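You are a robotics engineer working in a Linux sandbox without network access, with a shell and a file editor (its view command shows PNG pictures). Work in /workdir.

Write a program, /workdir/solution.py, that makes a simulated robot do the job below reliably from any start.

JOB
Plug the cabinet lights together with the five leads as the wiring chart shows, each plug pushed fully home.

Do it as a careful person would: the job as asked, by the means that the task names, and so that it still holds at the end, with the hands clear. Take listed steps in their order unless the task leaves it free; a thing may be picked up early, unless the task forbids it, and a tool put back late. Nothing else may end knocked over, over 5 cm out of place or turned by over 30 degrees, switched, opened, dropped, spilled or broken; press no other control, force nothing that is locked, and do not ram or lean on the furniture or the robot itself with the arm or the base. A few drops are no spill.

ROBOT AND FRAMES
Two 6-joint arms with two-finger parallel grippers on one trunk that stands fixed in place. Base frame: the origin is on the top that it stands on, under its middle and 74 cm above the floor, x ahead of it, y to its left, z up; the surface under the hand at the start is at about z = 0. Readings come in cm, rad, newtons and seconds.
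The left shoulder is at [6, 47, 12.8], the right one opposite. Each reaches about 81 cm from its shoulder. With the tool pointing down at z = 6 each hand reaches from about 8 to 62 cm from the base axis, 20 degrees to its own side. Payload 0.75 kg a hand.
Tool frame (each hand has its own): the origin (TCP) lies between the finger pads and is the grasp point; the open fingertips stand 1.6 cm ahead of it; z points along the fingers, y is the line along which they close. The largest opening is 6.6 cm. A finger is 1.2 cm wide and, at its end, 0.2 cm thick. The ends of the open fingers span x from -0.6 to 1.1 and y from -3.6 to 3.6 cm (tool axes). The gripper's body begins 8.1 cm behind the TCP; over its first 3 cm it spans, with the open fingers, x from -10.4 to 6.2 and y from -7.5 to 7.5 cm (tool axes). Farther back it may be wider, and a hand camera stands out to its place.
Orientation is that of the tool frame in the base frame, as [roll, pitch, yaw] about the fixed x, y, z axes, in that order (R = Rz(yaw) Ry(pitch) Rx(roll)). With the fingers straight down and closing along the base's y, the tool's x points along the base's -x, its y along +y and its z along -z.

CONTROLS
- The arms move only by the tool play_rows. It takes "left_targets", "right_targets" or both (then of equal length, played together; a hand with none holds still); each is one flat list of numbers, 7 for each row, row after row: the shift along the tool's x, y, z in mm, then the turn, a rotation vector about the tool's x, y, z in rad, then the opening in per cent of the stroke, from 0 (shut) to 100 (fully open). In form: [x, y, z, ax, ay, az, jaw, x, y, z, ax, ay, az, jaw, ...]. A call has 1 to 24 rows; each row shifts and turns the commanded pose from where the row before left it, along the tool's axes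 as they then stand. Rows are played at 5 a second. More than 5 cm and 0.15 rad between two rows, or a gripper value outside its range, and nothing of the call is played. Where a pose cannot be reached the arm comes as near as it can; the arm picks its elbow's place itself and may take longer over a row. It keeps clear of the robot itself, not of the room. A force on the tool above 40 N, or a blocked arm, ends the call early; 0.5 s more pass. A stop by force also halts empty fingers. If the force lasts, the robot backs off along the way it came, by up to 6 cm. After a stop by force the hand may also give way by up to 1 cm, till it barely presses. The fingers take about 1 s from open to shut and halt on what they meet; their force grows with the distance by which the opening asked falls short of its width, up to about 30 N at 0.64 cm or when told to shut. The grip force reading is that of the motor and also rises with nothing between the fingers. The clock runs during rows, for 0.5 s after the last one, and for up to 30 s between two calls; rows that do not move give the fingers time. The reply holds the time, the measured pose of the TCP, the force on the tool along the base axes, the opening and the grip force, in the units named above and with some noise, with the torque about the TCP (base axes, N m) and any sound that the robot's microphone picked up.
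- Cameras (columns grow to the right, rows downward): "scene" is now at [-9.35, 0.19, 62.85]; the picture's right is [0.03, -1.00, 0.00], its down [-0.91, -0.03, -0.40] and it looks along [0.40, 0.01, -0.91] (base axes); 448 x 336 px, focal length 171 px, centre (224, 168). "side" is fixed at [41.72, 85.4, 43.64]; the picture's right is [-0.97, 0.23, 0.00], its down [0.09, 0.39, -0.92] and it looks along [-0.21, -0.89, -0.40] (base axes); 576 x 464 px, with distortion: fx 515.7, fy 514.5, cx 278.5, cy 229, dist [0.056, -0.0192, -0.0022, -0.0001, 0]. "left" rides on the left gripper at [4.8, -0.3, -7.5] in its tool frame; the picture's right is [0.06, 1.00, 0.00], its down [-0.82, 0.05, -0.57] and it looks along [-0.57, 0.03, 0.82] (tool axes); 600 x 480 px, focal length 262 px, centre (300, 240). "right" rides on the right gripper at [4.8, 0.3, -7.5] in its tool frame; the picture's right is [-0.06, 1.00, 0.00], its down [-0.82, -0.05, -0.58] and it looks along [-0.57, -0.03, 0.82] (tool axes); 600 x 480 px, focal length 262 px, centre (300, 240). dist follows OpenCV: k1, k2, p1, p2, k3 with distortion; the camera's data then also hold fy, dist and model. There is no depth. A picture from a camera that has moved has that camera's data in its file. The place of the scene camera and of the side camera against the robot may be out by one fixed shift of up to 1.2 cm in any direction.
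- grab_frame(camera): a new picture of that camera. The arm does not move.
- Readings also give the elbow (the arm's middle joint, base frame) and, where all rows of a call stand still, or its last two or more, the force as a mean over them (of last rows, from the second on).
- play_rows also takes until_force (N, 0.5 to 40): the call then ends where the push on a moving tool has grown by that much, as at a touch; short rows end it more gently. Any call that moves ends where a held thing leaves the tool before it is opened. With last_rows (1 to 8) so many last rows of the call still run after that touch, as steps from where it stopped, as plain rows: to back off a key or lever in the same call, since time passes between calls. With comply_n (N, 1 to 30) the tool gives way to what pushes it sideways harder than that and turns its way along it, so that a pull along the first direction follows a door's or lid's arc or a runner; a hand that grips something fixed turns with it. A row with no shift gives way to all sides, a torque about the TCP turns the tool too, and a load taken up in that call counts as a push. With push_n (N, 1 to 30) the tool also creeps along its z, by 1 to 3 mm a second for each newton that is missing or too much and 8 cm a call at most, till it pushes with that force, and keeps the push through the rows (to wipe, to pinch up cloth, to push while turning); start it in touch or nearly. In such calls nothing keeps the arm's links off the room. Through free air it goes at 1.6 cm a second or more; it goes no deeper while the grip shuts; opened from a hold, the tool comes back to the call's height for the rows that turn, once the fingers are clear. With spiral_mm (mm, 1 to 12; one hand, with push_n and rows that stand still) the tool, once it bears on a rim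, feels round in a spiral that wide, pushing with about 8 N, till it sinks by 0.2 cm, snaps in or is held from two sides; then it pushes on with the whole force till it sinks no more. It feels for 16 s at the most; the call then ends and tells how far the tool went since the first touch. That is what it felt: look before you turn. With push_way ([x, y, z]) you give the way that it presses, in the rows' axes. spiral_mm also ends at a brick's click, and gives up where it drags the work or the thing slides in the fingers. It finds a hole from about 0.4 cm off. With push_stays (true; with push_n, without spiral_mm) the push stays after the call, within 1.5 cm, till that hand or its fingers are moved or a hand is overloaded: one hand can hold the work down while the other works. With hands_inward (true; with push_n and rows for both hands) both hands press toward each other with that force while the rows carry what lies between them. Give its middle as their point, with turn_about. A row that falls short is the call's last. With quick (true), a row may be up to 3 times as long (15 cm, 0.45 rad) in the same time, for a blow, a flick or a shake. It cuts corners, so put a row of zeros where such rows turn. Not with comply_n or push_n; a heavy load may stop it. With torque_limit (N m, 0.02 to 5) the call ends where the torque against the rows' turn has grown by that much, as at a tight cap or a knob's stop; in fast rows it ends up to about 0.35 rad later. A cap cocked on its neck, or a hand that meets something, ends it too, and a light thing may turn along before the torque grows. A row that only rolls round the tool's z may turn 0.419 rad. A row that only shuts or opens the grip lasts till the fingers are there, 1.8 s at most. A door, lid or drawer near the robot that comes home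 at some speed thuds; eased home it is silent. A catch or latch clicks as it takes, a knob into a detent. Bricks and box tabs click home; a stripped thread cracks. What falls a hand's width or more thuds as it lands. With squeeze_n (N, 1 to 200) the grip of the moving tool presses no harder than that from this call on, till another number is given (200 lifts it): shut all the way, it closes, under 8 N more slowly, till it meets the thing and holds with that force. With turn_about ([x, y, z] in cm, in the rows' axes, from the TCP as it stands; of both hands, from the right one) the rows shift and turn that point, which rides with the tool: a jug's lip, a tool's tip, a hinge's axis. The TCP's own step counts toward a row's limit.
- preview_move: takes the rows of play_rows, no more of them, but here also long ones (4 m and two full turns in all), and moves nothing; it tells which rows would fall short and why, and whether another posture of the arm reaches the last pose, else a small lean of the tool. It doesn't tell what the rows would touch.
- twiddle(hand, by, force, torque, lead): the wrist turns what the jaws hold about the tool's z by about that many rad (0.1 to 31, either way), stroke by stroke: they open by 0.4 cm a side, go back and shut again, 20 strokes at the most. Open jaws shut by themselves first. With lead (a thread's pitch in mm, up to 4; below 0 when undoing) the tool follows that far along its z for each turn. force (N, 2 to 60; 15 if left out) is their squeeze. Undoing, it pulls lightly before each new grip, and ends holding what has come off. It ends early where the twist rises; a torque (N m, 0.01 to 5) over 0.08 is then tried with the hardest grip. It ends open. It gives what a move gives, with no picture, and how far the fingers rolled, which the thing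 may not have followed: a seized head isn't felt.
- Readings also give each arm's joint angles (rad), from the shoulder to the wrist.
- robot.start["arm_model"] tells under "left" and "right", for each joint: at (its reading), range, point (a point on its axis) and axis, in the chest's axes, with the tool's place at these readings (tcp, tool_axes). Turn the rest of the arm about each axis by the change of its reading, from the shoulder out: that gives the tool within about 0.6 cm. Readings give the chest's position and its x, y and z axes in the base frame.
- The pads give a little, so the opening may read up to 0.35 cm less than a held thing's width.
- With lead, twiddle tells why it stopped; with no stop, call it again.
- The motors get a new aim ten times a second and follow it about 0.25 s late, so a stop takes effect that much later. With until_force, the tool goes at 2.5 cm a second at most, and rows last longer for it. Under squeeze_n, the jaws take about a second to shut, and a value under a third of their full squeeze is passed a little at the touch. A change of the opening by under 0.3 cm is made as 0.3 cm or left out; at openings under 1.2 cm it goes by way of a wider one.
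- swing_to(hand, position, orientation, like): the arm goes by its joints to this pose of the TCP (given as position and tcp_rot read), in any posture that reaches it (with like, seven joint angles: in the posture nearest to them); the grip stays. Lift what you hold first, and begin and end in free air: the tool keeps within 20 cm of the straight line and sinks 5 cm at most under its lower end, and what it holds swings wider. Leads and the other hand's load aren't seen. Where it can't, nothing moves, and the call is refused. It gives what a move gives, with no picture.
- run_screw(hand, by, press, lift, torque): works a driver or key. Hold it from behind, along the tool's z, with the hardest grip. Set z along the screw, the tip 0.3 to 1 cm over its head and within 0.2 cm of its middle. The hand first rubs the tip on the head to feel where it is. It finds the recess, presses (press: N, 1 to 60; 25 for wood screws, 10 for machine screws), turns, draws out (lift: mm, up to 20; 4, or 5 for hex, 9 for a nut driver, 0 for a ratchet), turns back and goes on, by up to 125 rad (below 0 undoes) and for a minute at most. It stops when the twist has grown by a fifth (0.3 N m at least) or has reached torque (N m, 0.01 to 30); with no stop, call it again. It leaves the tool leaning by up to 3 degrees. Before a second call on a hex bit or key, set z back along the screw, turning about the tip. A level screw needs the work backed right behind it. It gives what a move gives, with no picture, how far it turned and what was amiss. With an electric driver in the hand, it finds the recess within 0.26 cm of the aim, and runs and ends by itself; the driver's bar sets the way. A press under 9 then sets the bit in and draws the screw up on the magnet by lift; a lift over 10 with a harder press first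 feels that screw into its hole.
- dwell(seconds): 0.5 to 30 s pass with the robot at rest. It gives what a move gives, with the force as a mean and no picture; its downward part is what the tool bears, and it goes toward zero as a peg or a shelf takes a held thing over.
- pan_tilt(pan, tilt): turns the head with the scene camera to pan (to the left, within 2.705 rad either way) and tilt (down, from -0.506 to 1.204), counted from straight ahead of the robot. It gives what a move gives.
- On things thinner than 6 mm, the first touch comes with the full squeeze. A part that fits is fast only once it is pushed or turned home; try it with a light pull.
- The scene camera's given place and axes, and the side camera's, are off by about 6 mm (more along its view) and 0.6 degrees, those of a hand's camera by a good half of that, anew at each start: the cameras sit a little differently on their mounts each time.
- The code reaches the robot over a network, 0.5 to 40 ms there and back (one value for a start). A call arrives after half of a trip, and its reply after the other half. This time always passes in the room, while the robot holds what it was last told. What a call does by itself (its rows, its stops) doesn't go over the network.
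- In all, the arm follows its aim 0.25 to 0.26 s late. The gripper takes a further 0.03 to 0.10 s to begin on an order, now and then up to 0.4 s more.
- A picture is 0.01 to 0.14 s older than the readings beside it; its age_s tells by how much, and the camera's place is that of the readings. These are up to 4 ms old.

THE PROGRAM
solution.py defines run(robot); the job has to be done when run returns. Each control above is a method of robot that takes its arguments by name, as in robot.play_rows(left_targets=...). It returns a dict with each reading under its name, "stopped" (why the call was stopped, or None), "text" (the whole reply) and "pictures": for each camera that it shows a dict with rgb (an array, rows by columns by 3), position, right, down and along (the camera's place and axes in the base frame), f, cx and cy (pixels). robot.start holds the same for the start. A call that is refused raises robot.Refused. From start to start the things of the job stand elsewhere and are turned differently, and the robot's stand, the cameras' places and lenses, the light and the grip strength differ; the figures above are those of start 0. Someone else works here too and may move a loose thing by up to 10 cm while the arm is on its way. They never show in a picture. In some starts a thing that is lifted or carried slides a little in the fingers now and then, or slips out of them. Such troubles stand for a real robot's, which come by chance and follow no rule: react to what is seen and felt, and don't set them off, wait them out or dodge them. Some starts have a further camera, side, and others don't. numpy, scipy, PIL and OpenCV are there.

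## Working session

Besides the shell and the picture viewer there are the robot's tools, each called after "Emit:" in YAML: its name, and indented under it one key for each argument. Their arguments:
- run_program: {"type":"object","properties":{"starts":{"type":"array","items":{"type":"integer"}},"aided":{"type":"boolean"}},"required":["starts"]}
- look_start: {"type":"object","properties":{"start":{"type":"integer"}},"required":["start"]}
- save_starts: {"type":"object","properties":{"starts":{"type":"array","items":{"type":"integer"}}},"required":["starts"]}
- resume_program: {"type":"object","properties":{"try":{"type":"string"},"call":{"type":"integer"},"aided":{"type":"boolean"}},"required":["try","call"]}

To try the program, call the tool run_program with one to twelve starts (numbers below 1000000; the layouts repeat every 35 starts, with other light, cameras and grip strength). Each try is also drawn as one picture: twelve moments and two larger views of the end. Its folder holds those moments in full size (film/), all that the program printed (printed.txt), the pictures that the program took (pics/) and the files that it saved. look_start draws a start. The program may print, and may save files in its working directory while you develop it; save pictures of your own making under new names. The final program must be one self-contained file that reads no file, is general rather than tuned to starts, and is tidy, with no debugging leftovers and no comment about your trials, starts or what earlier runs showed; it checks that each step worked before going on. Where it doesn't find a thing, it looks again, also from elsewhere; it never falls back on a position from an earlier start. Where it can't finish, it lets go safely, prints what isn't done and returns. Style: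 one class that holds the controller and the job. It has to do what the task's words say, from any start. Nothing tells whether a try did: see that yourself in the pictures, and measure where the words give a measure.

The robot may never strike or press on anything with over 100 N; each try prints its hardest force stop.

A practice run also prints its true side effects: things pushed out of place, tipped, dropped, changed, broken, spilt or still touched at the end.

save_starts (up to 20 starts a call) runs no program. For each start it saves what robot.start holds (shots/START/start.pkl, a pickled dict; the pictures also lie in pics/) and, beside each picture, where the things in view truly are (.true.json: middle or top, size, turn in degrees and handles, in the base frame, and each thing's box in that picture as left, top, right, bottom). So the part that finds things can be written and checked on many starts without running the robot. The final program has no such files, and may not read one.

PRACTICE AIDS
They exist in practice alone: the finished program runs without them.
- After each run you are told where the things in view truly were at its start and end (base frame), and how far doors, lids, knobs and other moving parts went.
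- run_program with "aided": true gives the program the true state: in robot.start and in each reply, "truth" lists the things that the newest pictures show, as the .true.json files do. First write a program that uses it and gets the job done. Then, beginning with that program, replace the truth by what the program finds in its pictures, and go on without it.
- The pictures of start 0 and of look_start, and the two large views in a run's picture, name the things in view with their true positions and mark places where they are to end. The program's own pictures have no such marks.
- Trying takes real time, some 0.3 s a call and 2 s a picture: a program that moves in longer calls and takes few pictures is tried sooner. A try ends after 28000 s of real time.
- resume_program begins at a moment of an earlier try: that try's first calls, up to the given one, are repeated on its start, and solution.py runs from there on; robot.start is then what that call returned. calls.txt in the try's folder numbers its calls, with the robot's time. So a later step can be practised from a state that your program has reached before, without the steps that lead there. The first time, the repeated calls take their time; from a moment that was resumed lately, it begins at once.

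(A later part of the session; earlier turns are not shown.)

```bash
cd /workdir && cat src/10_head.py src/20_motion.py
```

```text
"""Plugs the cabinet lights together with the five leads, as the wiring chart shows."""
from itertools import combinations, product
from types import SimpleNamespace as Item

import cv2
import numpy as np
from scipy import ndimage
from scipy.optimize import least_squares
from scipy.spatial.transform import Rotation

HANDS = {"left": 1, "right": -1}
JOINTS = [0, 1, 3, 4, 5, 6]
STROKE = 6.6
FINGERTIP = 1.6
DOWN = np.diag([-1.0, 1.0, -1.0, 1.0])
MARGINS = np.array([0.05, 0.05, 0.45, 0.05, 0.03, 0.05])
# How far a joint's command may lead or trail it before friction lets it move (rad), and its stiffness (N m / rad).
SLACK = np.array([5, 10, 7, 2.3, 1.2, 5]) / 1000
DROOP = np.array([0, -16, -12, 0, 0, 0]) / 1000
STIFFNESS = np.array([79, 170, 183, 61, 160, 12])
# How far an arm may differ from its readings: six joint offsets and the sag of four joints (rad),
# a shift of its foot and of its tool (cm), and a turn of its tool (rad).
ERROR_SIZES = np.array([0.05] * 6 + [0.015] * 4 + [0.3] * 3 + [0.2] * 3 + [0.01] * 3)
COLOURS = ("white", "yellow", "red")
# The sockets along the rail (cm, to the left), and the pairs of them that the chart joins.
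SOCKETS = {"driver OUT": 22.5, "sensor IN": 17, "sensor OUT": 13, "splitter IN": 8, "splitter A": 4,
           "splitter B": 0, "splitter C": -4, "light A": -11, "light B": -19, "light C": -27}
CHART = [("white", "splitter A", "light A"), ("white", "splitter B", "light B"), ("white", "splitter C", "light C"),
         ("yellow", "sensor OUT", "splitter IN"), ("red", "driver OUT", "sensor IN")]
SOCKET_HEIGHT = 3.45
# A plug along its own axis, from the middle of its body (cm), and the cords' lengths between the boots.
BOOT, BODY, PIN, HALF = -2.4, 1.2, 2.2, 0.6
CORDS = {"white": 36.4, "yellow": 21.7, "red": 21.7}
# Ways to lean the hand on a plug (roll, pitch, yaw), with what each costs, and the jaw's opening round a plug.
LEANS = [(0, (0, 0, 0)), (1, (0, 0, 0.2)), (1, (0, 0, -0.2)), (2, (0, -0.25, 0)), (4, (0.2, 0, 0)), (4, (-0.2, 0, 0)),
         (6, (0.35, 0, 0)), (6, (-0.35, 0, 0))]
OPENING = 2.2
CARRY_HEIGHT = 8.5
# The robot's own parts that stand on the table: place, radius and height.
POSTS = [((0, 0), 4.8, 3), ((6, 47), 10.3, 3), ((6, -47), 10.3, 3), ((-1, 0), 4.5, 70), ((6, 47), 8, 20), ((6, -47), 8, 20)]
# Where the left hand looks from (x, y, z, roll, pitch, yaw in degrees); the right hand mirrors them.
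SURVEY = [(32, 9, 20, 0, 0, 0), (22, 9, 20, 0, 0, 0), (17, 9, 20, 0, 15, 0),
          (17, 29, 20, 0, 15, 0), (22, 31, 20, 0, 0, 0), (32, 31, 20, 0, 0, 0)]
CLOSE_SCAN = [(28, 24, 11, 0, -30, 0), (28, 12, 11, 0, -30, 0), (28, -1, 11, -10, -30, 0), (25, 3, 9, 0, 0, 80),
              (25, 8, 9, 0, 0, -70), (25, 14, 9, 0, 0, 0), (25, 24, 9, 0, 0, 70)]
# The table seen from above, in cells: GRID[row, column] is the place (x, y) of a cell.
CELL = 0.1
GRID = np.stack(np.meshgrid(np.arange(-8, 48, CELL), np.arange(-60, 60, CELL), indexing="ij"), -1)


class CabinetWiring:
    def __init__(self, robot):
        self.robot = robot
        self.state = robot.start
        self.arms = {hand: self.new_arm(hand) for hand in HANDS}
        self.stencils = self.plug_stencils()
        self.parts = self.plug_parts()
        self.rail, self.plugged, self.leads = None, set(), []
        self.setbacks = []
    # ------------------------------------------------------------------ geometry

    @staticmethod
    def frame(position=(0, 0, 0), turn=None):
        pose = np.eye(4)
        pose[:3, 3] = position
        if turn is not None:
            turn = np.asarray(turn, float)
            pose[:3, :3] = Rotation.from_rotvec(turn).as_matrix() if turn.ndim == 1 else turn
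        return pose

    @staticmethod
    def apply(pose, points):
        return np.asarray(points, float) @ pose[:3, :3].T + pose[:3, 3]

    @staticmethod
    def turn_between(a, b):
        return Rotation.from_matrix(b[:3, :3] @ a[:3, :3].T).as_rotvec()

    @staticmethod
    def way(yaw):
        return np.stack([np.cos(yaw), np.sin(yaw)], -1)

    @staticmethod
    def wrap(angle):
        return (angle + np.pi) % (2 * np.pi) - np.pi

    @staticmethod
    def heading(pose):
        return np.arctan2(pose[1, 0], pose[0, 0])

    def posed(self, stance):
        """The pose for a stance, which is x, y, z, roll, pitch and yaw."""
        return self.frame(stance[:3], Rotation.from_euler("xyz", stance[3:6]).as_matrix())

    @staticmethod
    def stance(pose):
        return np.r_[pose[:3, 3], Rotation.from_matrix(pose[:3, :3]).as_euler("xyz")]

    def tool_pose(self, x, y, z, roll=0.0, pitch=0.0, yaw=0.0):
        """The tool pointing down with its camera facing along yaw, then pitched and rolled."""
        return self.posed([x, y, z, roll, pitch, yaw]) @ DOWN

    # ------------------------------------------------------------------ the arms

    def new_arm(self, hand):
        start = self.robot.start
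        model = start["arm_model"][hand]
        chest = self.frame(start["chest position"], np.array(start["chest axes"]).T)
        axes = np.array(model["axis"])[JOINTS] @ chest[:3, :3].T
        tool = Rotation.from_matrix(np.array(model["tool_axes"]).T).as_matrix()
        mount = np.linalg.inv(self.read_pose(hand)) @ self.given_pose(start["pictures"][hand])
        return Item(axes=axes / np.linalg.norm(axes, axis=1)[:, None],
                    points=self.apply(chest, np.array(model["point"])[JOINTS]),
                    at=np.array(model["at"])[JOINTS], limits=np.array(model["range"])[JOINTS],
                    tool=chest @ self.frame(model["tcp"], tool), errors=np.zeros(len(ERROR_SIZES)),
                    given_mount=mount, mount=mount.copy(), aim=None, jaw=STROKE, free=None, wood=None,
                    lags={1: SLACK.copy(), -1: -SLACK})

    def chain(self, hand, q):
        """The tool's pose and the joints' axes and places at the joint angles q."""
        arm = self.arms[hand]
        turns = Rotation.from_rotvec(arm.axes * (q - arm.at)[:, None]).as_matrix()
        pose, axes, points = np.eye(4), np.empty((6, 3)), np.empty((6, 3))
        for j, turn in enumerate(turns):
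            axes[j] = pose[:3, :3] @ arm.axes[j]
            points[j] = pose[:3, :3] @ arm.points[j] + pose[:3, 3]
            pose[:3, 3] += pose[:3, :3] @ (arm.points[j] - turn @ arm.points[j])
            pose[:3, :3] = pose[:3, :3] @ turn
        return pose @ arm.tool, axes, points

    def levers(self, hand, q):
        """How the arm's weight bears on each joint, as a share of a long lever."""
        pose, axes, points = self.chain(hand, q)
        arms = 0.6 * points[4] + 0.4 * pose[:3, 3] - points
        return (arms[:, 0] * axes[:, 1] - arms[:, 1] * axes[:, 0]) / 40

    def true_pose(self, hand, q, levers=None):
        """Where the tool truly is when the joints read q."""
        errors = self.arms[hand].errors
        levers = self.levers(hand, q) if levers is None else levers
        pose = self.chain(hand, q + errors[:6] + np.r_[0, errors[6:10], 0] * levers)[0]
        pose[:3, 3] += errors[10:13]
        return pose @ self.frame(errors[13:16], errors[16:19])

    def jacobian(self, hand, q, point):
        _, axes, points = self.chain(hand, q)
        return np.r_[np.cross(axes, point - points).T, axes.T]

    def solve(self, hand, goal, q, truly=True):
        """The joint angles near q at which the tool has that pose, truly or by its readings; None if there are none."""
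        q, scale = np.array(q, float), np.repeat([1, 20], 3)
        for _ in range(30):
            pose = self.true_pose(hand, q) if truly else self.chain(hand, q)[0]
            error = scale * np.r_[goal[:3, 3] - pose[:3, 3], self.turn_between(pose, goal)]
            if np.abs(error).max() < 2e-3:
                return q
            jacobian = scale[:, None] * self.jacobian(hand, q, pose[:3, 3])
            step = np.linalg.solve(jacobian.T @ jacobian + 0.05 * np.eye(6), jacobian.T @ error)
            q += step * min(1.0, 0.4 / np.abs(step).max())
        return None

    def bearing(self, hand, place):
        shoulder = self.arms[hand].points[0]
        return np.arctan2(place[1] - shoulder[1], place[0] - shoulder[0])

    def posture(self, hand, goal):
        """The joint angles for a pose that points roughly down, or None if it is out of reach."""
        arm, bearing = self.arms[hand], self.bearing(hand, goal[:3, 3])
        if np.linalg.norm(goal[:3, 3] - 18 * goal[:3, 2] - arm.points[1]) > 68:
            return None
        roll = self.wrap(bearing - self.heading(goal @ DOWN))
        q = self.solve(hand, goal, [-HANDS[hand] * bearing, 0.3, 1.4, 0, 1.4, -HANDS[hand] * roll])
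        if q is None or np.any(q < arm.limits[:, 0] + MARGINS) or np.any(q > arm.limits[:, 1] - MARGINS):
            return None
        return q

    def read_pose(self, hand):
        turn = Rotation.from_euler("xyz", self.state[hand + "_tcp_rot"]).as_matrix()
        return self.frame(self.state[hand + "_position"], turn)

    def joints(self, hand):
        """The joint angles, refined by the finer readings of the tool's pose."""
        coarse = np.array(self.state[hand + "_joint angles"])[JOINTS]
        fine = self.solve(hand, self.read_pose(hand), coarse, truly=False)
        return coarse if fine is None else fine

    def tool(self, hand):
        return self.true_pose(hand, self.joints(hand))

    def anchor(self, hand):
        """Makes the commanded pose known by naming it outright. Only in free air."""
        pose = self.arms[hand].aim = self.read_pose(hand)
        self.state = self.robot.swing_to(hand=hand, position=pose[:3, 3].tolist(), orientation=self.stance(pose)[3:].tolist(),
                                         like=list(self.state[hand + "_joint angles"]))

    def play(self, hand, aims, hold=0, **options):
        """Plays commanded poses, cut into rows that are allowed. Tells whether all were played."""
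        arm = self.arms[hand]
        jaw = float(np.clip(100 * arm.jaw / STROKE, 0, 100))
        rows = []
        for aim in aims:
            step = np.linalg.inv(arm.aim) @ aim
            turn = Rotation.from_matrix(step[:3, :3]).as_rotvec()
            count = int(max(np.linalg.norm(step[:3, 3]) / 4.5, np.linalg.norm(turn) / 0.145)) + 1
            for k in range(count):
                shift = Rotation.from_rotvec(-turn * k / count).apply(step[:3, 3]) * 10 / count
                rows.append([*shift, *(turn / count), jaw])
            arm.aim = aim
        rows += [[0, 0, 0, 0, 0, 0, jaw]] * hold
        for first in range(0, len(rows), 24):
            targets = [float(value) for row in rows[first:first + 24] for value in row]
            self.state = self.robot.play_rows(**{hand + "_targets": targets}, **options)
            if self.state["stopped"] or "now the measured" in self.state["text"]:
                arm.aim = self.read_pose(hand)
                return False
        return True

    def set_jaw(self, hand, width):
        self.arms[hand].jaw = width
        self.play(hand, [], hold=2)
        return self.state[hand + "_width"]

    def command(self, hand, q, ways):
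        """What to command so that the joints, moving these ways (-1 to 1), come to rest at q."""
        lags = self.arms[hand].lags
        return q + DROOP * self.levers(hand, q) + (lags[1] * (1 + ways) + lags[-1] * (1 - ways)) / 2

    def drive(self, hand, postures, hold=1):
        """Takes the joints through these postures, and learns from the last how far they trail their command."""
        last, aims = self.joints(hand), []
        for q in postures:
            ways = np.clip((q - last) / 0.0005, -1, 1)
            aims.append(self.chain(hand, self.command(hand, q, ways))[0])
            last = q
        before = self.joints(hand)
        if not self.play(hand, aims, hold):
            return False
        now = self.joints(hand)
        short = last - now + 0.001 * ways * (np.abs(now - before) < 0.0003)
        for way, lags in self.arms[hand].lags.items():
            lags[:] = np.clip(lags + short * (ways == way), way * SLACK - 0.012, way * SLACK + 0.012)
        return True

    def route(self, hand, start, goal, step):
        """The postures along a straight way between two poses, the wrist turning within its range."""
        a, b = self.stance(start @ DOWN), self.stance(goal @ DOWN)
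        for stance in (a, b):
            stance[5] = self.wrap(stance[5] - self.bearing(hand, stance))
        count = int(max(np.linalg.norm(b[:3] - a[:3]) / step, np.abs(b[3:] - a[3:]).max() / min(0.13, 0.1 * step))) + 1
        postures = []
        for stance in np.linspace(a, b, count + 1)[1:]:
            stance[5] += self.bearing(hand, stance)
            postures.append(self.posture(hand, self.tool_pose(*stance)))
        return [q for q in postures if q is not None] if postures[-1] is not None else []

    def glide(self, hand, *goals, step=3.0):
        """Moves along straight lines through these poses. Tells whether the tool got to the last."""
        postures = []
        for start, goal in zip((self.tool(hand), *goals), goals):
            route = self.route(hand, start, goal, step)
            if not route:
                return False
            postures += route
        return self.drive(hand, postures) and np.linalg.norm(self.tool(hand)[:3, 3] - goals[-1][:3, 3]) < 1.5

    def settle(self, hand, goal, tolerance=0.04, tries=5):
        """Corrects the tool's pose in small steps. Gives the distance that is left."""
        q = self.solve(hand, goal, self.joints(hand))
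        for attempt in range(tries + 1):
            off = np.linalg.norm(self.apply(self.tool(hand), [-1, 0, 1]) - self.apply(goal, [-1, 0, 1]))
            if off < tolerance or attempt == tries or q is None or not self.drive(hand, [q]):
                return off
```

```bash
cd /workdir && cat src/60_hands.py src/80_job.py
```

```text
    # ------------------------------------------------------------------ where a hand can go

    def room(self, pose, width):
        """The least gap between the hand and the rail, the plugs in it or the robot's own parts."""
        points = [(x, side * (width / 2 + 0.2 + 0.4 * rise), FINGERTIP - rise) for rise in range(9)
                  for x in (-0.26 - 0.15 * rise, 0.74 + 0.3 * rise) for side in (-1, 0, 1)]
        points += [*product((-10.4, -5, 0), (-3.5, 3.5), (-8.1,)), *product((0, 6.2), (-7.5, 0, 7.5), (-8.1,))]
        points = self.apply(pose, points)
        x, y, z = self.apply(np.linalg.inv(self.rail), points).T
        gaps = [np.max([-x, np.abs(y) - 32, z - 1.85], axis=0), np.max([-x - 0.35, np.abs(y) - 32, z + 1.6], axis=0)]
        gaps += [np.max([BOOT - BODY - 1 - x, np.abs(y - SOCKETS[name]) - HALF, z - HALF], axis=0) for name in self.plugged]
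        gaps += [np.maximum(np.linalg.norm(points[:, :2] - centre, axis=1) - radius, points[:, 2] - height)
                 for centre, radius, height in POSTS]
        return np.min(gaps)

    def raised(self, pose, height):
        return self.frame([0, 0, height - pose[2, 3]]) @ pose

    def effort(self, hand, pose):
        """What it costs to bring the hand down to this pose; infinite if it can't be done."""
        if self.room(pose, OPENING) < 0.2 or self.room(self.raised(pose, CARRY_HEIGHT), STROKE) < 0.2:
            return np.inf
        q = self.posture(hand, self.raised(pose, CARRY_HEIGHT))
        if q is None or self.posture(hand, pose) is None:
            return np.inf
        return 4 * max(0.85 - q[2], 0) + 8 * max(abs(q[5]) - 2.8, 0)

    def grip_pose(self, stance, lean, lowest=0.17):
        """The tool's pose round a plug's body, the fingertips no lower than that."""
        pose = self.posed([*stance[:3], 0, *stance[4:]]) @ self.posed([0, 0, 0, *lean]) @ DOWN @ self.frame([-0.09, 0, -1.17])
        tips = self.apply(pose, list(product((-0.26, 0.74), (-OPENING / 2, OPENING / 2), (FINGERTIP,))))
        return self.frame([0, 0, max(lowest - 0.07 - tips[:, 2].min(), 0)]) @ pose

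    def at_socket(self, mouth, held, roll, depth):
        """The tool's pose that has the held plug's pin that deep in the socket."""
        return mouth @ self.frame([depth - PIN, 0, 0], [roll, 0, 0]) @ np.linalg.inv(held)

    # ------------------------------------------------------------------ taking and putting down

    def rise(self, hand, height):
        pose = self.tool(hand)
        return pose[2, 3] > height - 0.5 or self.glide(hand, self.raised(pose, height), step=1.5)

    def travel(self, hand, goal, step=3.0):
        """Goes to a pose in free air, round the camera's post."""
        start, stops = self.tool(hand), []
        for pose in (start, goal):
            if pose[0, 3] < 15 and np.linalg.norm(goal[:3, 3] - start[:3, 3]) > 10:
                stops.append(self.frame([17 - pose[0, 3], 0, 0]) @ pose)
        return self.glide(hand, *[stop for stop in stops if self.posture(hand, stop) is not None], goal, step=step)

    def park(self, hand):
        goal = self.tool_pose(26, 40 * HANDS[hand], 26)
        if np.linalg.norm(self.tool(hand)[:3, 3] - goal[:3, 3]) > 3:
            self.rise(hand, 12)
            self.arms[hand].jaw = STROKE
            self.travel(hand, goal, step=4.0)

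    def close_views(self, hand, grip):
        """Two views of the place of a grip, from one side and from above."""
        self.park("left" if hand == "right" else "right")
        above, views = self.raised(grip, CARRY_HEIGHT), []
        sides = [self.frame([0, 0, 1]) @ above @ self.frame([-2, side, 0]) for side in (-6, 6, -4, 4)]
        sides = [pose for pose in sides if self.room(pose, STROKE) > 0.5 and self.posture(hand, pose) is not None]
        self.arms[hand].jaw = STROKE
        for pose in [*sides[:1], above]:
            if not self.travel(hand, pose):
                return []
            views.append(self.look(hand))
        return views

    def clasp(self, hand, grip, widths):
        """Goes down to the grip and shuts the fingers. Lets go again unless they hold something of such a width."""
        above = self.frame([0, 0, 2]) @ grip
        self.arms[hand].jaw = OPENING
        if self.glide(hand, above, step=1.2):
            self.settle(hand, above, 0.1, 2)
            if self.glide(hand, grip, step=0.5) and self.settle(hand, grip, 0.05, 3) < 0.3:
                if widths[0] < self.set_jaw(hand, 0) < widths[1]:
                    return True
        self.let_go(hand)
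        return False

    def let_go(self, hand):
        """Takes the strain off the arm, opens the fingers and draws them straight up."""
        self.play(hand, [self.chain(hand, self.command(hand, self.joints(hand), np.zeros(6)))[0]], hold=1)
        self.set_jaw(hand, OPENING)
        pose = self.tool(hand)
        self.glide(hand, pose @ self.frame([0, 0, -2.5]), step=0.8)
        self.rise(hand, CARRY_HEIGHT + 1)

    def take_plug(self, hand, plug, lean, lowest):
        """Grips a loose plug. Gives its pose in the tool's frame, or None."""
        views = self.close_views(hand, self.grip_pose([*plug.at, HALF, 0, 0, plug.yaw], lean))
        stance = self.inspect(views, plug) if views else None
        if stance is None:
            return None
        grip = self.grip_pose(stance, lean, lowest)
        if self.room(grip, OPENING) < 0.05 or self.posture(hand, grip) is None or not self.clasp(hand, grip, (0.95, 1.25)):
            return None
        held = self.stance(DOWN @ np.linalg.inv(self.tool(hand)) @ self.posed(stance))
        return DOWN @ self.posed([held[0], 0, held[2], 0, held[4], np.pi * (np.cos(lean[2]) < 0)])

    def carry(self, hand, goal, towards):
        """Lifts what is held, giving its cord slack, and brings it over the goal. Tells whether it is still held."""
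        start, width = self.tool(hand), self.state[hand + "_width"]
        back = np.r_[towards - start[:2, 3], 0]
        lifted = self.raised(self.frame(back * min(1, 3 / np.linalg.norm(back))) @ start, CARRY_HEIGHT)
        if self.posture(hand, lifted) is None or self.room(lifted, width) < 0.2:
            lifted = self.raised(start, CARRY_HEIGHT)
        if not self.glide(hand, self.frame([0, 0, 2.5]) @ start, lifted, step=1.0) or self.state[hand + "_width"] < 0.6 * width:
            return False
        return self.travel(hand, self.raised(goal, CARRY_HEIGHT), step=1.5) and self.state[hand + "_width"] > 0.6 * width

    # ------------------------------------------------------------------ plugging in

    def depth(self, hand, mouth, held):
        return self.apply(np.linalg.inv(mouth) @ self.tool(hand) @ held, [PIN, 0, 0])[0]

    def press(self, hand, mouth, held, roll):
        """Pushes the pin along the socket's axis, harder once it is in. Gives its depth and whether it snapped home."""
        path = [self.solve(hand, self.at_socket(mouth, held, roll, depth), self.joints(hand)) for depth in (0, 1)]
        ways = np.clip((path[1] - path[0]) / 0.001, -1, 1)
        tip = mouth[:3, 3]
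        per_newton = self.jacobian(hand, path[0], tip)[:3].T @ mouth[:3, 0] / 100 / STIFFNESS
        depth, force, snapped = self.depth(hand, mouth, held), 0, False
        for _ in range(16):
            q = path[0] + (path[1] - path[0]) * min(depth + 0.35, 1.1)
            aim = self.chain(hand, self.command(hand, q, ways) + force * per_newton)[0]
            played = self.play(hand, [aim], hold=1)
            before, depth = depth, self.depth(hand, mouth, held)
            self.robot.note("press", force=force, depth=depth, off=self.apply(np.linalg.inv(mouth) @ self.tool(hand) @ held, [PIN, 0, 0])[1:])
            if snapped or not played or force > (28 if depth > 0.35 else 3):
                break
            snapped = "snap" in self.state["text"]
            if depth - before < 0.15 or snapped:
                force += 2.5
        return depth, snapped or "snap" in self.state["text"]

    def plug_in(self, hand, name, held, roll):
        """Brings the held plug home in the socket, correcting its aim by what a miss shows."""
        mouth = self.socket(name)
        for attempt in range(5):
            if not self.glide(hand, *[self.at_socket(mouth, held, roll, depth) for depth in (-2.0, -1.2)], step=0.8):
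                return False
            self.settle(hand, self.at_socket(mouth, held, roll, -1.2), 0.1, 2)
            view = self.look(hand)
            hole = self.see_hole(view, mouth, 0.4, np.ones(view.rgb.shape[:2]))
            self.robot.note("aim", hole=None if hole is None else self.apply(np.linalg.inv(mouth), hole), held=held, mouth=mouth)
            if hole is not None:
                mouth = self.frame(hole, mouth[:3, :3])
            self.glide(hand, self.at_socket(mouth, held, roll, -0.4), step=0.4)
            self.settle(hand, self.at_socket(mouth, held, roll, -0.35), 0.03, 5)
            depth, snapped = self.press(hand, mouth, held, roll)
            self.look(hand)
            if snapped:
                return True
            if depth < 0.35:
                sight = mouth[:3, 3] - self.apply(self.at_socket(mouth, held, roll, 0), self.arms[hand].mount[:3, 3])
                mouth = self.frame(sight * depth / (sight @ mouth[:3, 0])) @ mouth
        return False
    # ------------------------------------------------------------------ the job

    def scan(self, hand, stances):
        """Views from these stances, which are given for the left hand, with angles in degrees."""
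        self.park("left" if hand == "right" else "right")
        self.rise(hand, 12)
        self.arms[hand].jaw, side, views = STROKE, HANDS[hand], []
        for x, y, z, roll, pitch, yaw in stances:
            if self.travel(hand, self.tool_pose(x, side * y, z, *np.radians([side * roll, pitch, side * yaw])), step=4.0):
                views.append(self.look(hand))
        return views

    def survey(self, first):
        return [view for hand in sorted(HANDS, key=lambda hand: hand != first) for view in self.scan(hand, SURVEY)]

    def get_bearings(self):
        """Learns the arms' errors and finds the rail. Gives views of the table, or None."""
        for hand in HANDS:
            self.anchor(hand)
        table, close = [], []
        for attempt in range(2):
            for hand in HANDS:
                table += self.scan(hand, np.add(SURVEY, [0, 3 * attempt, 2 * attempt, 0, 0, 0]))
                close += self.scan(hand, np.add(CLOSE_SCAN, [0, 4 * attempt, attempt, 0, 0, 0]))
            if self.calibrate(table + close) < 0.4 and self.find_rail(table + close):
                return table
        return None

    def slack_point(self, move):
        """A place towards which a lifted plug's cord goes slack."""
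        end = move.lead.ends[0]
        return end.at + 3 * BOOT * self.way(end.yaw) if end.socket else move.plug.at - 5 * self.way(move.plug.yaw)

    def connect(self, move):
        hand = move.hand
        held = self.take_plug(hand, move.plug, move.lean, move.lowest)
        if held is None:
            return False
        if self.carry(hand, self.at_socket(self.socket(move.socket), held, move.roll, -2.0), self.slack_point(move)):
            self.look(hand)
            if self.plug_in(hand, move.socket, held, move.roll):
                self.let_go(hand)
                self.plugged.add(move.socket)
                return True
        self.put_down(hand)
        return False

    def put_down(self, hand, goal=None):
        """Lays down whatever the hand holds, at the goal or else a little back from the rail."""
        if self.state[hand + "_width"] > 0.15:
            if goal is None:
                x, y, _, _, _, yaw = self.stance(self.tool(hand) @ DOWN)
                goal = self.tool_pose(min(x, self.rail[0, 3] - 10), y, 2.2, 0, 0, yaw)
                self.glide(hand, self.raised(goal, self.tool(hand)[2, 3]), step=1.5)
            self.glide(hand, goal, step=1.0)
        self.let_go(hand)

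    def take_cord(self, hand, hold, colour):
        views = self.close_views(hand, self.tool_pose(*hold.at, FINGERTIP, 0, 0, hold.yaw + hold.turn))
        if not views:
            return False
        own = self.chart(views[-1:])[0][..., COLOURS.index(colour)]
        offsets = np.arange(-0.8, 0.81, 0.1)
        places = hold.at + offsets[:, None] * self.way(hold.yaw + np.pi / 2)
        strength = np.mean([self.sample(own, places + step * self.way(hold.yaw)) for step in (-0.4, 0, 0.4)], axis=0)
        if strength.max() < 0.5:
            return False
        place = places[np.argmax(ndimage.uniform_filter1d(strength, 3) - 0.3 * np.abs(offsets))]
        return self.clasp(hand, self.tool_pose(*place, FINGERTIP - 0.03, 0, 0, hold.yaw + hold.turn), (0.15, 0.6))

    def shift(self, move):
        hand, hold = move.hand, move.hold
        if hold.along:
            taken = self.take_cord(hand, hold, move.lead.colour)
        else:
            taken = self.take_plug(hand, move.plug, hold.lean, hold.lowest) is not None
        if not taken:
            return False
        arrived = self.carry(hand, move.goal, move.goal[:2, 3])
        self.put_down(hand, move.goal if arrived else None)
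        return arrived

    def work(self):
        views = self.get_bearings()
        if views is None:
            print("The rail's sockets could not be found.")
            return
        for _ in range(22):
            tints, seen = self.chart(views)
            self.leads = self.find_leads(tints, seen)
            move = self.next_move(tints)
            self.robot.note("plan", tints=cv2.imencode(".png", np.uint8(255 * tints))[1], leads=self.leads, move=move, plugged=set(self.plugged))
            if move is None:
                break
            if not (self.connect(move) if move.socket else self.shift(move)):
                self.setbacks.append((move.plug.at if move.socket else move.hold.at, 5))
            if len(self.plugged) == len(SOCKETS):
                break
            views = self.survey(move.hand)

    def run(self):
        self.work()
        for hand in HANDS:
            self.park(hand)
        for colour, *names in CHART:
            if not self.plugged >= set(names):
                print(f"Not done: the {colour} lead from {names[0]} to {names[1]}.")
```

```bash
cd /workdir && cat src/30_calib.py src/35_maps.py src/40_rail.py
```

```text
    # ------------------------------------------------------------------ pictures and self-calibration

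    def given_pose(self, picture):
        axes = np.array([picture["right"], picture["down"], picture["along"]], float).T
        return self.frame(picture["position"], Rotation.from_matrix(axes).as_matrix())

    def new_view(self, hand, picture):
        read = self.given_pose(picture) @ np.linalg.inv(self.arms[hand].given_mount)
        q = self.solve(hand, read, self.joints(hand), truly=False)
        q = self.joints(hand) if q is None else q
        view = Item(hand=hand, q=q, levers=self.levers(hand, q), rgb=np.asarray(picture["rgb"], np.uint8),
                    f=picture["f"], centre=np.array([picture["cx"], picture["cy"]]) - 0.5,
                    width=self.state[hand + "_width"])
        self.place(view)
        return view

    def place(self, view):
        view.tool = self.true_pose(view.hand, view.q, view.levers)
        view.camera = view.tool @ self.arms[view.hand].mount

    def look(self, hand):
        return self.new_view(hand, self.robot.grab_frame(camera=hand)["pictures"][hand])

    @staticmethod
    def project(view, points):
        local = (np.asarray(points, float) - view.camera[:3, 3]) @ view.camera[:3, :3]
        return view.centre + view.f * local[..., :2] / np.maximum(local[..., 2:], 0.1)

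    @staticmethod
    def sight(view, pixels):
        """The lines of sight through pixels, in the camera's axes."""
        flat = (np.asarray(pixels, float) - view.centre) / view.f
        return np.concatenate([flat, np.ones(flat.shape[:-1] + (1,))], -1)

    def on_level(self, view, pixels, height):
        rays = self.sight(view, pixels) @ view.camera[:3, :3].T
        return view.camera[:3, 3] + rays * (height - view.camera[2, 3]) / np.minimum(rays[..., 2:], -1e-3)

    def find_fingers(self, hand, views):
        """Finds what the open fingers hide, and from their tips how the camera sits on the hand."""
        arm, view = self.arms[hand], views[0]
        steady = np.percentile([v.rgb.mean(2) for v in views], 75, axis=0).astype(np.float32)
        on_tool = Item(camera=arm.given_mount, f=view.f, centre=view.centre)
        matrix, sums, levels = np.zeros((3, 3)), np.zeros(3), []
        for side in (-1, 1):
            corners = np.array([[x, side * view.width / 2, FINGERTIP] for x in (0.74, -0.26)])
            u, v = self.project(on_tool, corners).mean(0).astype(int) - 45
            patch = cv2.resize(steady[v:v + 90, u:u + 90], None, fx=4, fy=4)
            levels.append(cv2.threshold(patch.astype(np.uint8), 0, 255, cv2.THRESH_OTSU)[0])
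            outlines = cv2.findContours(np.uint8(patch < levels[-1]), cv2.RETR_EXTERNAL, cv2.CHAIN_APPROX_NONE)[0]
            outline = (max(outlines, key=cv2.contourArea)[:, 0] + 0.5) / 4 - 0.5 + [u, v]
            for corner, way in zip(corners, ([-0.5 * side, -1], [-side, 0.1])):
                ray = arm.given_mount[:3, :3] @ self.sight(view, outline[np.argmax(outline @ way)])
                across = np.eye(3) - np.outer(ray, ray) / (ray @ ray)
                matrix += across
                sums += across @ corner
        place = np.linalg.solve(matrix, sums)
        if np.linalg.norm(place - arm.given_mount[:3, 3]) < 1.2:
            arm.mount[:3, 3] = place
        dark = np.uint8(steady < np.mean(levels))
        labels = cv2.connectedComponents(cv2.morphologyEx(dark, cv2.MORPH_OPEN, np.ones((5, 5))))[1]
        hidden = np.zeros_like(dark)
        for half in np.array_split(np.arange(dark.shape[1]), 2):
            rows, columns = np.nonzero((labels[:, half] > 0) & (np.arange(len(dark)) > 160)[:, None])
            finger = labels[rows, half[columns]]
            mine = finger == np.bincount(finger).argmax()
            cv2.fillConvexPoly(hidden, cv2.convexHull(np.c_[half[columns[mine]], rows[mine]].astype(np.int32)), 1)
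        arm.free = cv2.dilate(hidden, np.ones((7, 7))) == 0

    def shared_marks(self, views):
        """Marks that two views share: the views' numbers and the two lines of sight to each."""
        sift, matcher, marks = cv2.SIFT_create(contrastThreshold=0.02), cv2.BFMatcher(), []
        for view in views:
            grey = cv2.GaussianBlur(np.log(view.rgb.mean(2) + 15), (0, 0), 0.6)
            detail = grey - cv2.GaussianBlur(grey, (0, 0), 12)
            stretched = np.uint8(128 + 120 * np.tanh(detail / 0.3))
            points, looks = sift.detectAndCompute(stretched, np.uint8(ndimage.minimum_filter(self.arms[view.hand].free, 9)))
            marks.append((np.array([p.pt for p in points]).reshape(-1, 2) - 0.25, looks))
        pairs, sights = [], []
        for i, j in combinations(range(len(views)), 2):
            gap = np.linalg.norm(views[i].camera[:3, 3] - views[j].camera[:3, 3])
            if not 3 < gap < 28 or min(len(marks[i][0]), len(marks[j][0])) < 10:
                continue
            found = [(a.queryIdx, a.trainIdx) for a, b in matcher.knnMatch(marks[i][1], marks[j][1], k=2)
                     if a.distance < 0.75 * b.distance]
            found = np.array(found, int).reshape(-1, 2)
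            both = np.stack([self.sight(views[k], marks[k][0][f]) for k, f in zip((i, j), found.T)], 1)
            points, miss, _ = self.meet(np.array([[views[i].camera, views[j].camera]]), both)
            both = both[(np.abs(miss) < 0.15) & (points[:, 2] > -8)]
            if len(both) < 10:
                continue
            agree = cv2.findEssentialMat(both[:, 0, :2], both[:, 1, :2], np.eye(3), cv2.RANSAC, 0.999, 0.004)[1]
            if agree is not None and agree.sum() >= 10:
                sights.append(both[agree.ravel() > 0])
                pairs += [(i, j)] * len(sights[-1])
        return np.array(pairs), np.concatenate(sights)

    @staticmethod
    def meet(cameras, sights):
        """Where pairs of sight lines meet, the angle by which they miss, and the height that a radian makes."""
        rays = (cameras[..., :3, :3] @ sights[..., None])[..., 0]
        rays /= np.linalg.norm(rays, axis=2, keepdims=True)
        base, normal = cameras[:, 1, :3, 3] - cameras[:, 0, :3, 3], np.cross(rays[:, 0], rays[:, 1])
        spread = np.maximum(np.linalg.norm(normal, axis=1), 1e-4)
        depths = np.sum(np.cross(base[:, None], rays[:, ::-1]) * normal[:, None], axis=2) / spread[:, None] ** 2
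        points = np.mean(cameras[..., :3, 3] + rays * depths[..., None], axis=1)
        leverage = np.linalg.norm(np.cross(base[:, None], rays), axis=(1, 2))
        miss = np.sum(base * normal, axis=1) / leverage
        return points, miss, np.linalg.norm(depths * rays[:, ::-1, 2], axis=1) / spread

    def shared_grain(self, views):
        """Like shared_marks, for spots of the bare table, followed between the views as seen from above."""
        flats = []
        for view in views:
            grey = self.flatten(view, np.log(view.rgb.mean(2, dtype=np.float32) + 15), 0)
            detail = cv2.GaussianBlur(grey, (0, 0), 1) - cv2.GaussianBlur(grey, (0, 0), 6)
            bare = (self.tints(view).max(2) < 0.45) & self.arms[view.hand].free & (view.rgb.max(2) > 50)
            bare = (self.flatten(view, np.float32(bare), 0) > 0.99) & (self.coarseness(view) < 0.16)
            flats.append((np.uint8(np.clip(128 + 900 * detail, 0, 255)), ndimage.minimum_filter(bare & (GRID[..., 0] < 28), 25)))
        pairs, sights = [], []
        for i, j in combinations(range(len(views)), 2):
            common = flats[i][1] & flats[j][1]
            if common.sum() < 1000 or np.linalg.norm(views[i].camera[:3, 3] - views[j].camera[:3, 3]) < 4:
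                continue
            spots = cv2.goodFeaturesToTrack(flats[i][0], 40, 0.05, 12, mask=np.uint8(common), blockSize=9)
            if spots is None:
                continue
            moved = cv2.calcOpticalFlowPyrLK(flats[i][0], flats[j][0], spots, None, winSize=(19, 19), maxLevel=1)[0]
            for a, b in zip(spots[:, 0], moved[:, 0]):
                if np.linalg.norm(a - b) > 10:
                    continue
                patches = [cv2.getRectSubPix(flats[k][0], (19, 19), tuple(map(float, at))) for k, at in ((i, a), (j, b))]
                if cv2.matchTemplate(*patches, cv2.TM_CCOEFF_NORMED)[0, 0] > 0.8:
                    pairs.append((i, j))
                    sights.append([self.sight(views[k], self.project(views[k], [*self.from_cells(at), 0]))
                                   for k, at in ((i, a), (j, b))])
        return np.array(pairs, int).reshape(-1, 2), np.array(sights).reshape(-1, 2, 3)

    def fit_errors(self, views, pairs, sights, level, tolerances):
        """Fits the arms' errors so that sight lines meet, those marked as level on the table."""
        def misfits(scaled):
            for arm, errors in zip(self.arms.values(), scaled.reshape(2, -1)):
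                arm.errors = errors * ERROR_SIZES
            for view in views:
                self.place(view)
            points, miss, per_radian = self.meet(np.array([view.camera for view in views])[pairs], sights)
            return views[0].f * np.c_[miss, points[:, 2] / per_radian], points

        scaled = np.concatenate([arm.errors / ERROR_SIZES for arm in self.arms.values()])
        for tolerance in tolerances:
            misfit, points = misfits(scaled)
            weights = tolerance / (tolerance ** 2 + misfit ** 2)
            weights[:, 1] *= level & (points[:, 0] < 30) & (np.abs(points[:, 2]) < 3)
            slopes = np.array([((misfits(scaled + step)[0] - misfit) * weights).ravel() / 1e-4
                               for step in 1e-4 * np.eye(len(scaled))])
            scaled -= np.linalg.solve(slopes @ slopes.T + 4 * np.eye(len(scaled)),
                                      slopes @ (misfit * weights).ravel() + 4 * scaled)
        return np.median(np.abs(misfits(scaled)[0][:, 0]))

    def calibrate(self, views):
        """Learns from the views how the arms differ from their readings. Gives the misfit in pixels."""
        for hand in HANDS:
            own = [view for view in views if view.hand == hand]
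            self.find_fingers(hand, own)
            self.find_wood(hand, own)
        pairs, sights = self.shared_marks(views)
        self.fit_errors(views, pairs, sights, np.ones(len(pairs), bool), (20, 10, 5, 3, 2, 1.5, 1, 0.7))
        more_pairs, more_sights = self.shared_grain(views)
        level = np.arange(len(pairs) + len(more_pairs)) >= (len(pairs) if len(more_pairs) > 50 else 0)
        return self.fit_errors(views, np.r_[pairs, more_pairs], np.r_[sights, more_sights], level, (2, 1, 0.7, 0.5, 0.5))
    # ------------------------------------------------------------------ colours and the view from above

    @staticmethod
    def hues(rgb):
        """Green and blue against red, which shadows leave nearly unchanged."""
        logs = np.log(cv2.GaussianBlur(rgb.astype(np.float32), (0, 0), 0.6) + 4)
        return logs[..., 1:] - logs[..., :1]

    def find_wood(self, hand, views):
        samples = []
        for view in views:
            ground = self.on_level(view, np.indices(view.rgb.shape[1::-1]).T, 0)
            table = (np.abs(ground[..., 0] - 17) < 11) & (np.abs(ground[..., 1]) < 35) & self.arms[hand].free
            samples.append(np.c_[self.hues(view.rgb)[table], view.rgb.max(2)[table]][::20])
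        self.arms[hand].wood = np.median(np.concatenate(samples), axis=0)

    def tints(self, view):
        """How far each pixel has each lead's colour rather than the table's, from 0 to 1."""
        wood = np.float32(self.arms[view.hand].wood)
        green, blue = np.moveaxis(self.hues(view.rgb) - wood[:2], -1, 0)
        lit = np.clip((view.rgb.max(2) / wood[2] - 0.3) / 0.12, 0, 1)
        red = np.clip((-green - 0.1) / 0.5, 0, 1)
        yellow = np.clip((green - blue - 0.15) / 0.6, 0, 1) * (1 - red)
        white = np.clip((blue - 0.05) / 0.26, 0, 1)
        return np.stack([white * lit, yellow, red], -1)

    @staticmethod
    def from_cells(cells):
        """The places of cells that are given as (column, row)."""
        return GRID[0, 0] + CELL * np.asarray(cells)[..., ::-1]

    @staticmethod
    def sample(chart, places):
        """The values of a chart of the table at places (x, y)."""
        cells = (np.asarray(places)[..., :2] - GRID[0, 0]) / CELL
        return ndimage.map_coordinates(chart, np.moveaxis(cells, -1, 0), order=1)

    def flatten(self, view, image, height):
        """An image that goes with the view, as seen from above if all of it lay at that height."""
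        cells = np.array([[0, CELL, GRID[0, 0, 0]], [CELL, 0, GRID[0, 0, 1]], [0, 0, height]])
        cells[:, 2] -= view.camera[:3, 3]
        lens = np.array([[view.f, 0, view.centre[0]], [0, view.f, view.centre[1]], [0, 0, 1]])
        return cv2.warpPerspective(image, lens @ view.camera[:3, :3].T @ cells, GRID.shape[1::-1],
                                   flags=cv2.INTER_LINEAR | cv2.WARP_INVERSE_MAP)

    @staticmethod
    def coarseness(view):
        """About how much of the table a pixel covers at each cell; large behind the camera."""
        place, along = view.camera[:3, 3].astype(np.float32), view.camera[:3, 2].astype(np.float32)
        x, y = np.float32(GRID[:, :1, 0]) - place[0], np.float32(GRID[:1, :, 1]) - place[1]
        depth = x * along[0] + y * along[1] - place[2] * along[2]
        return np.where(depth > 1, (x * x + y * y + place[2] ** 2) / place[2] / view.f, np.float32(9))

    def on_rail(self, view):
        """The pixels of a view that the rail and the plugs in it take up."""
        blocks = [((-0.35, 7), (y, y + 8), (-3.5, 1.9)) for y in range(-32, 32, 8)]
        blocks += [((BOOT - BODY, 0), (SOCKETS[name] - 0.7, SOCKETS[name] + 0.7), (-0.7, 0.7)) for name in self.plugged]
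        hidden = np.zeros(view.rgb.shape[:2], np.uint8)
        for block in blocks:
            corners = self.apply(self.rail, list(product(*block)))
            if np.min((corners - view.camera[:3, 3]) @ view.camera[:3, 2]) > 1:
                cv2.fillConvexPoly(hidden, cv2.convexHull(np.int32(np.rint(self.project(view, corners)))), 1)
        return hidden > 0

    def chart(self, views):
        """The leads' colours seen from above, each cell by the views that show it best, and how well it is seen."""
        tints, total = np.zeros(GRID.shape[:2] + (3,), np.float32), np.full(GRID.shape[:2], 1e-9, np.float32)
        for view in views:
            shown = np.pad(self.arms[view.hand].free & ~self.on_rail(view), 1)
            inside = np.minimum(cv2.distanceTransform(np.uint8(shown), cv2.DIST_L2, 3)[1:-1, 1:-1] / 12, 1)
            steep = view.camera[2, 3] / view.f / self.coarseness(view)
            weight = self.flatten(view, inside, 0.35) ** 2 * steep ** 8 * (steep > 0.3)
            tints += self.flatten(view, self.tints(view), 0.35) * weight[..., None]
            total += weight
        seen = (total > 1e-5) & (GRID[..., 0] < 43) & (np.abs(GRID[..., 1]) < 54.5)
        for centre, radius, _ in POSTS[:3]:
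            seen &= np.linalg.norm(GRID - centre, axis=2) > radius
        return tints / total[..., None] * seen[..., None], seen
    # ------------------------------------------------------------------ the rail and its sockets

    def patch(self, view, image, origin, across, down, half, step):
        """The image on a square piece of a plane, and the coordinates of its pixels in that plane."""
        flat = np.stack(np.meshgrid(*[np.arange(-half, half + step / 2, step)] * 2), -1)
        pixels = np.float32(self.project(view, origin + flat[..., :1] * across + flat[..., 1:] * down))
        return cv2.remap(image, pixels, None, cv2.INTER_LINEAR), flat

    def socket(self, name):
        """A socket's mouth; its x axis points into the hole."""
        return self.rail @ self.frame([0, SOCKETS[name], 0])

    def see_hole(self, view, mouth, reach=0.6, free=None):
        """The middle of the dark hole near a socket's mouth as this view shows it, or None."""
        step, axes = 0.04, (mouth[:3, 3], mouth[:3, 1], mouth[:3, 2], reach + 0.6)
        grey, flat = self.patch(view, view.rgb.mean(2, dtype=np.float32) + 5, *axes, step)
        shown = self.patch(view, np.float32(self.arms[view.hand].free if free is None else free), *axes, step)[0] > 0.99
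        radius = np.linalg.norm(np.indices((29, 29)) - 14, axis=0) * step
        disc, ring = np.float32(radius < 0.27), np.float32((radius > 0.42) & (radius < 0.57))
        logs = np.log(np.maximum(grey, 5))
        contrast = cv2.filter2D(logs, -1, ring / ring.sum() - disc / disc.sum())
        contrast[(np.abs(flat).max(2) > reach) | (cv2.filter2D(np.float32(~shown), -1, disc + ring) > 0.5)] = 0
        best = np.unravel_index(contrast.argmax(), contrast.shape)
        if contrast[best] < 0.3:
            return None
        distance = np.linalg.norm(flat - flat[best], axis=2)
        around = np.median(grey[(distance > 0.42) & (distance < 0.57)])
        dark = np.clip((0.85 * around - grey) / (0.3 * around), 0, 1) * (distance < 0.55)
        if not 0.2 < dark.sum() * step ** 2 < 0.65:
            return None
        return self.apply(mouth, [0, *np.tensordot(dark, flat) / dark.sum()])

    def find_rail(self, views):
        """Finds the row of ten holes: first by a vote of all views, then by a fit to each hole seen."""
        votes, counts = np.zeros(GRID.shape[:2], np.float32), np.full(GRID.shape[:2], 0.5, np.float32)
        for view in views:
            grey = self.flatten(view, view.rgb.mean(2, dtype=np.float32) + 5, SOCKET_HEIGHT)
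            dark = 1 - (grey + 1) / (cv2.morphologyEx(grey, cv2.MORPH_CLOSE, np.ones((1, 11))) + 1)
            shown = self.flatten(view, np.float32(self.arms[view.hand].free), SOCKET_HEIGHT) > 0.99
            shown &= GRID[..., 0] - view.camera[0, 3] > 0.3 * view.camera[2, 3]
            shown = ndimage.minimum_filter(shown & (self.coarseness(view) < 0.2), (1, 11))
            votes += np.minimum(dark, 0.5) * shown
            counts += shown
        votes = cv2.GaussianBlur(votes / counts, (0, 0), 1.5)
        along, best = np.array(list(SOCKETS.values())), 0
        for yaw in np.arange(-0.25, 0.25, 0.008):
            total = sum(np.roll(votes, np.rint([y * np.sin(yaw) / CELL, -y * np.cos(yaw) / CELL]).astype(int), (0, 1))
                        for y in along) * (GRID[..., 0] > 24)
            if total.max() > best:
                best, place = total.max(), np.r_[GRID.reshape(-1, 2)[total.argmax()], SOCKET_HEIGHT, yaw]
        for _ in range(2):
            self.rail = self.frame(place[:3], [0, 0, place[3]])
            seen = []
            for view in views:
                for name in SOCKETS:
                    ray = np.linalg.inv(self.socket(name))[:3] @ view.camera[:, 3]
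                    if np.linalg.norm(ray) < min(28, -ray[0] / 0.35):
                        hole = self.see_hole(view, self.socket(name))
                        if hole is not None:
                            seen.append((view, name, self.project(view, hole)))
            if len({name for _, name, _ in seen}) < 8:
                return False

            def misfits(place):
                self.rail = self.frame(place[:3], [0, 0, place[3]])
                return np.concatenate([self.project(view, self.socket(name)[:3, 3]) - pixel for view, name, pixel in seen])

            place = least_squares(misfits, place, loss="soft_l1").x
        self.seen = seen
        return np.median(np.abs(misfits(place))) < 1.5
```

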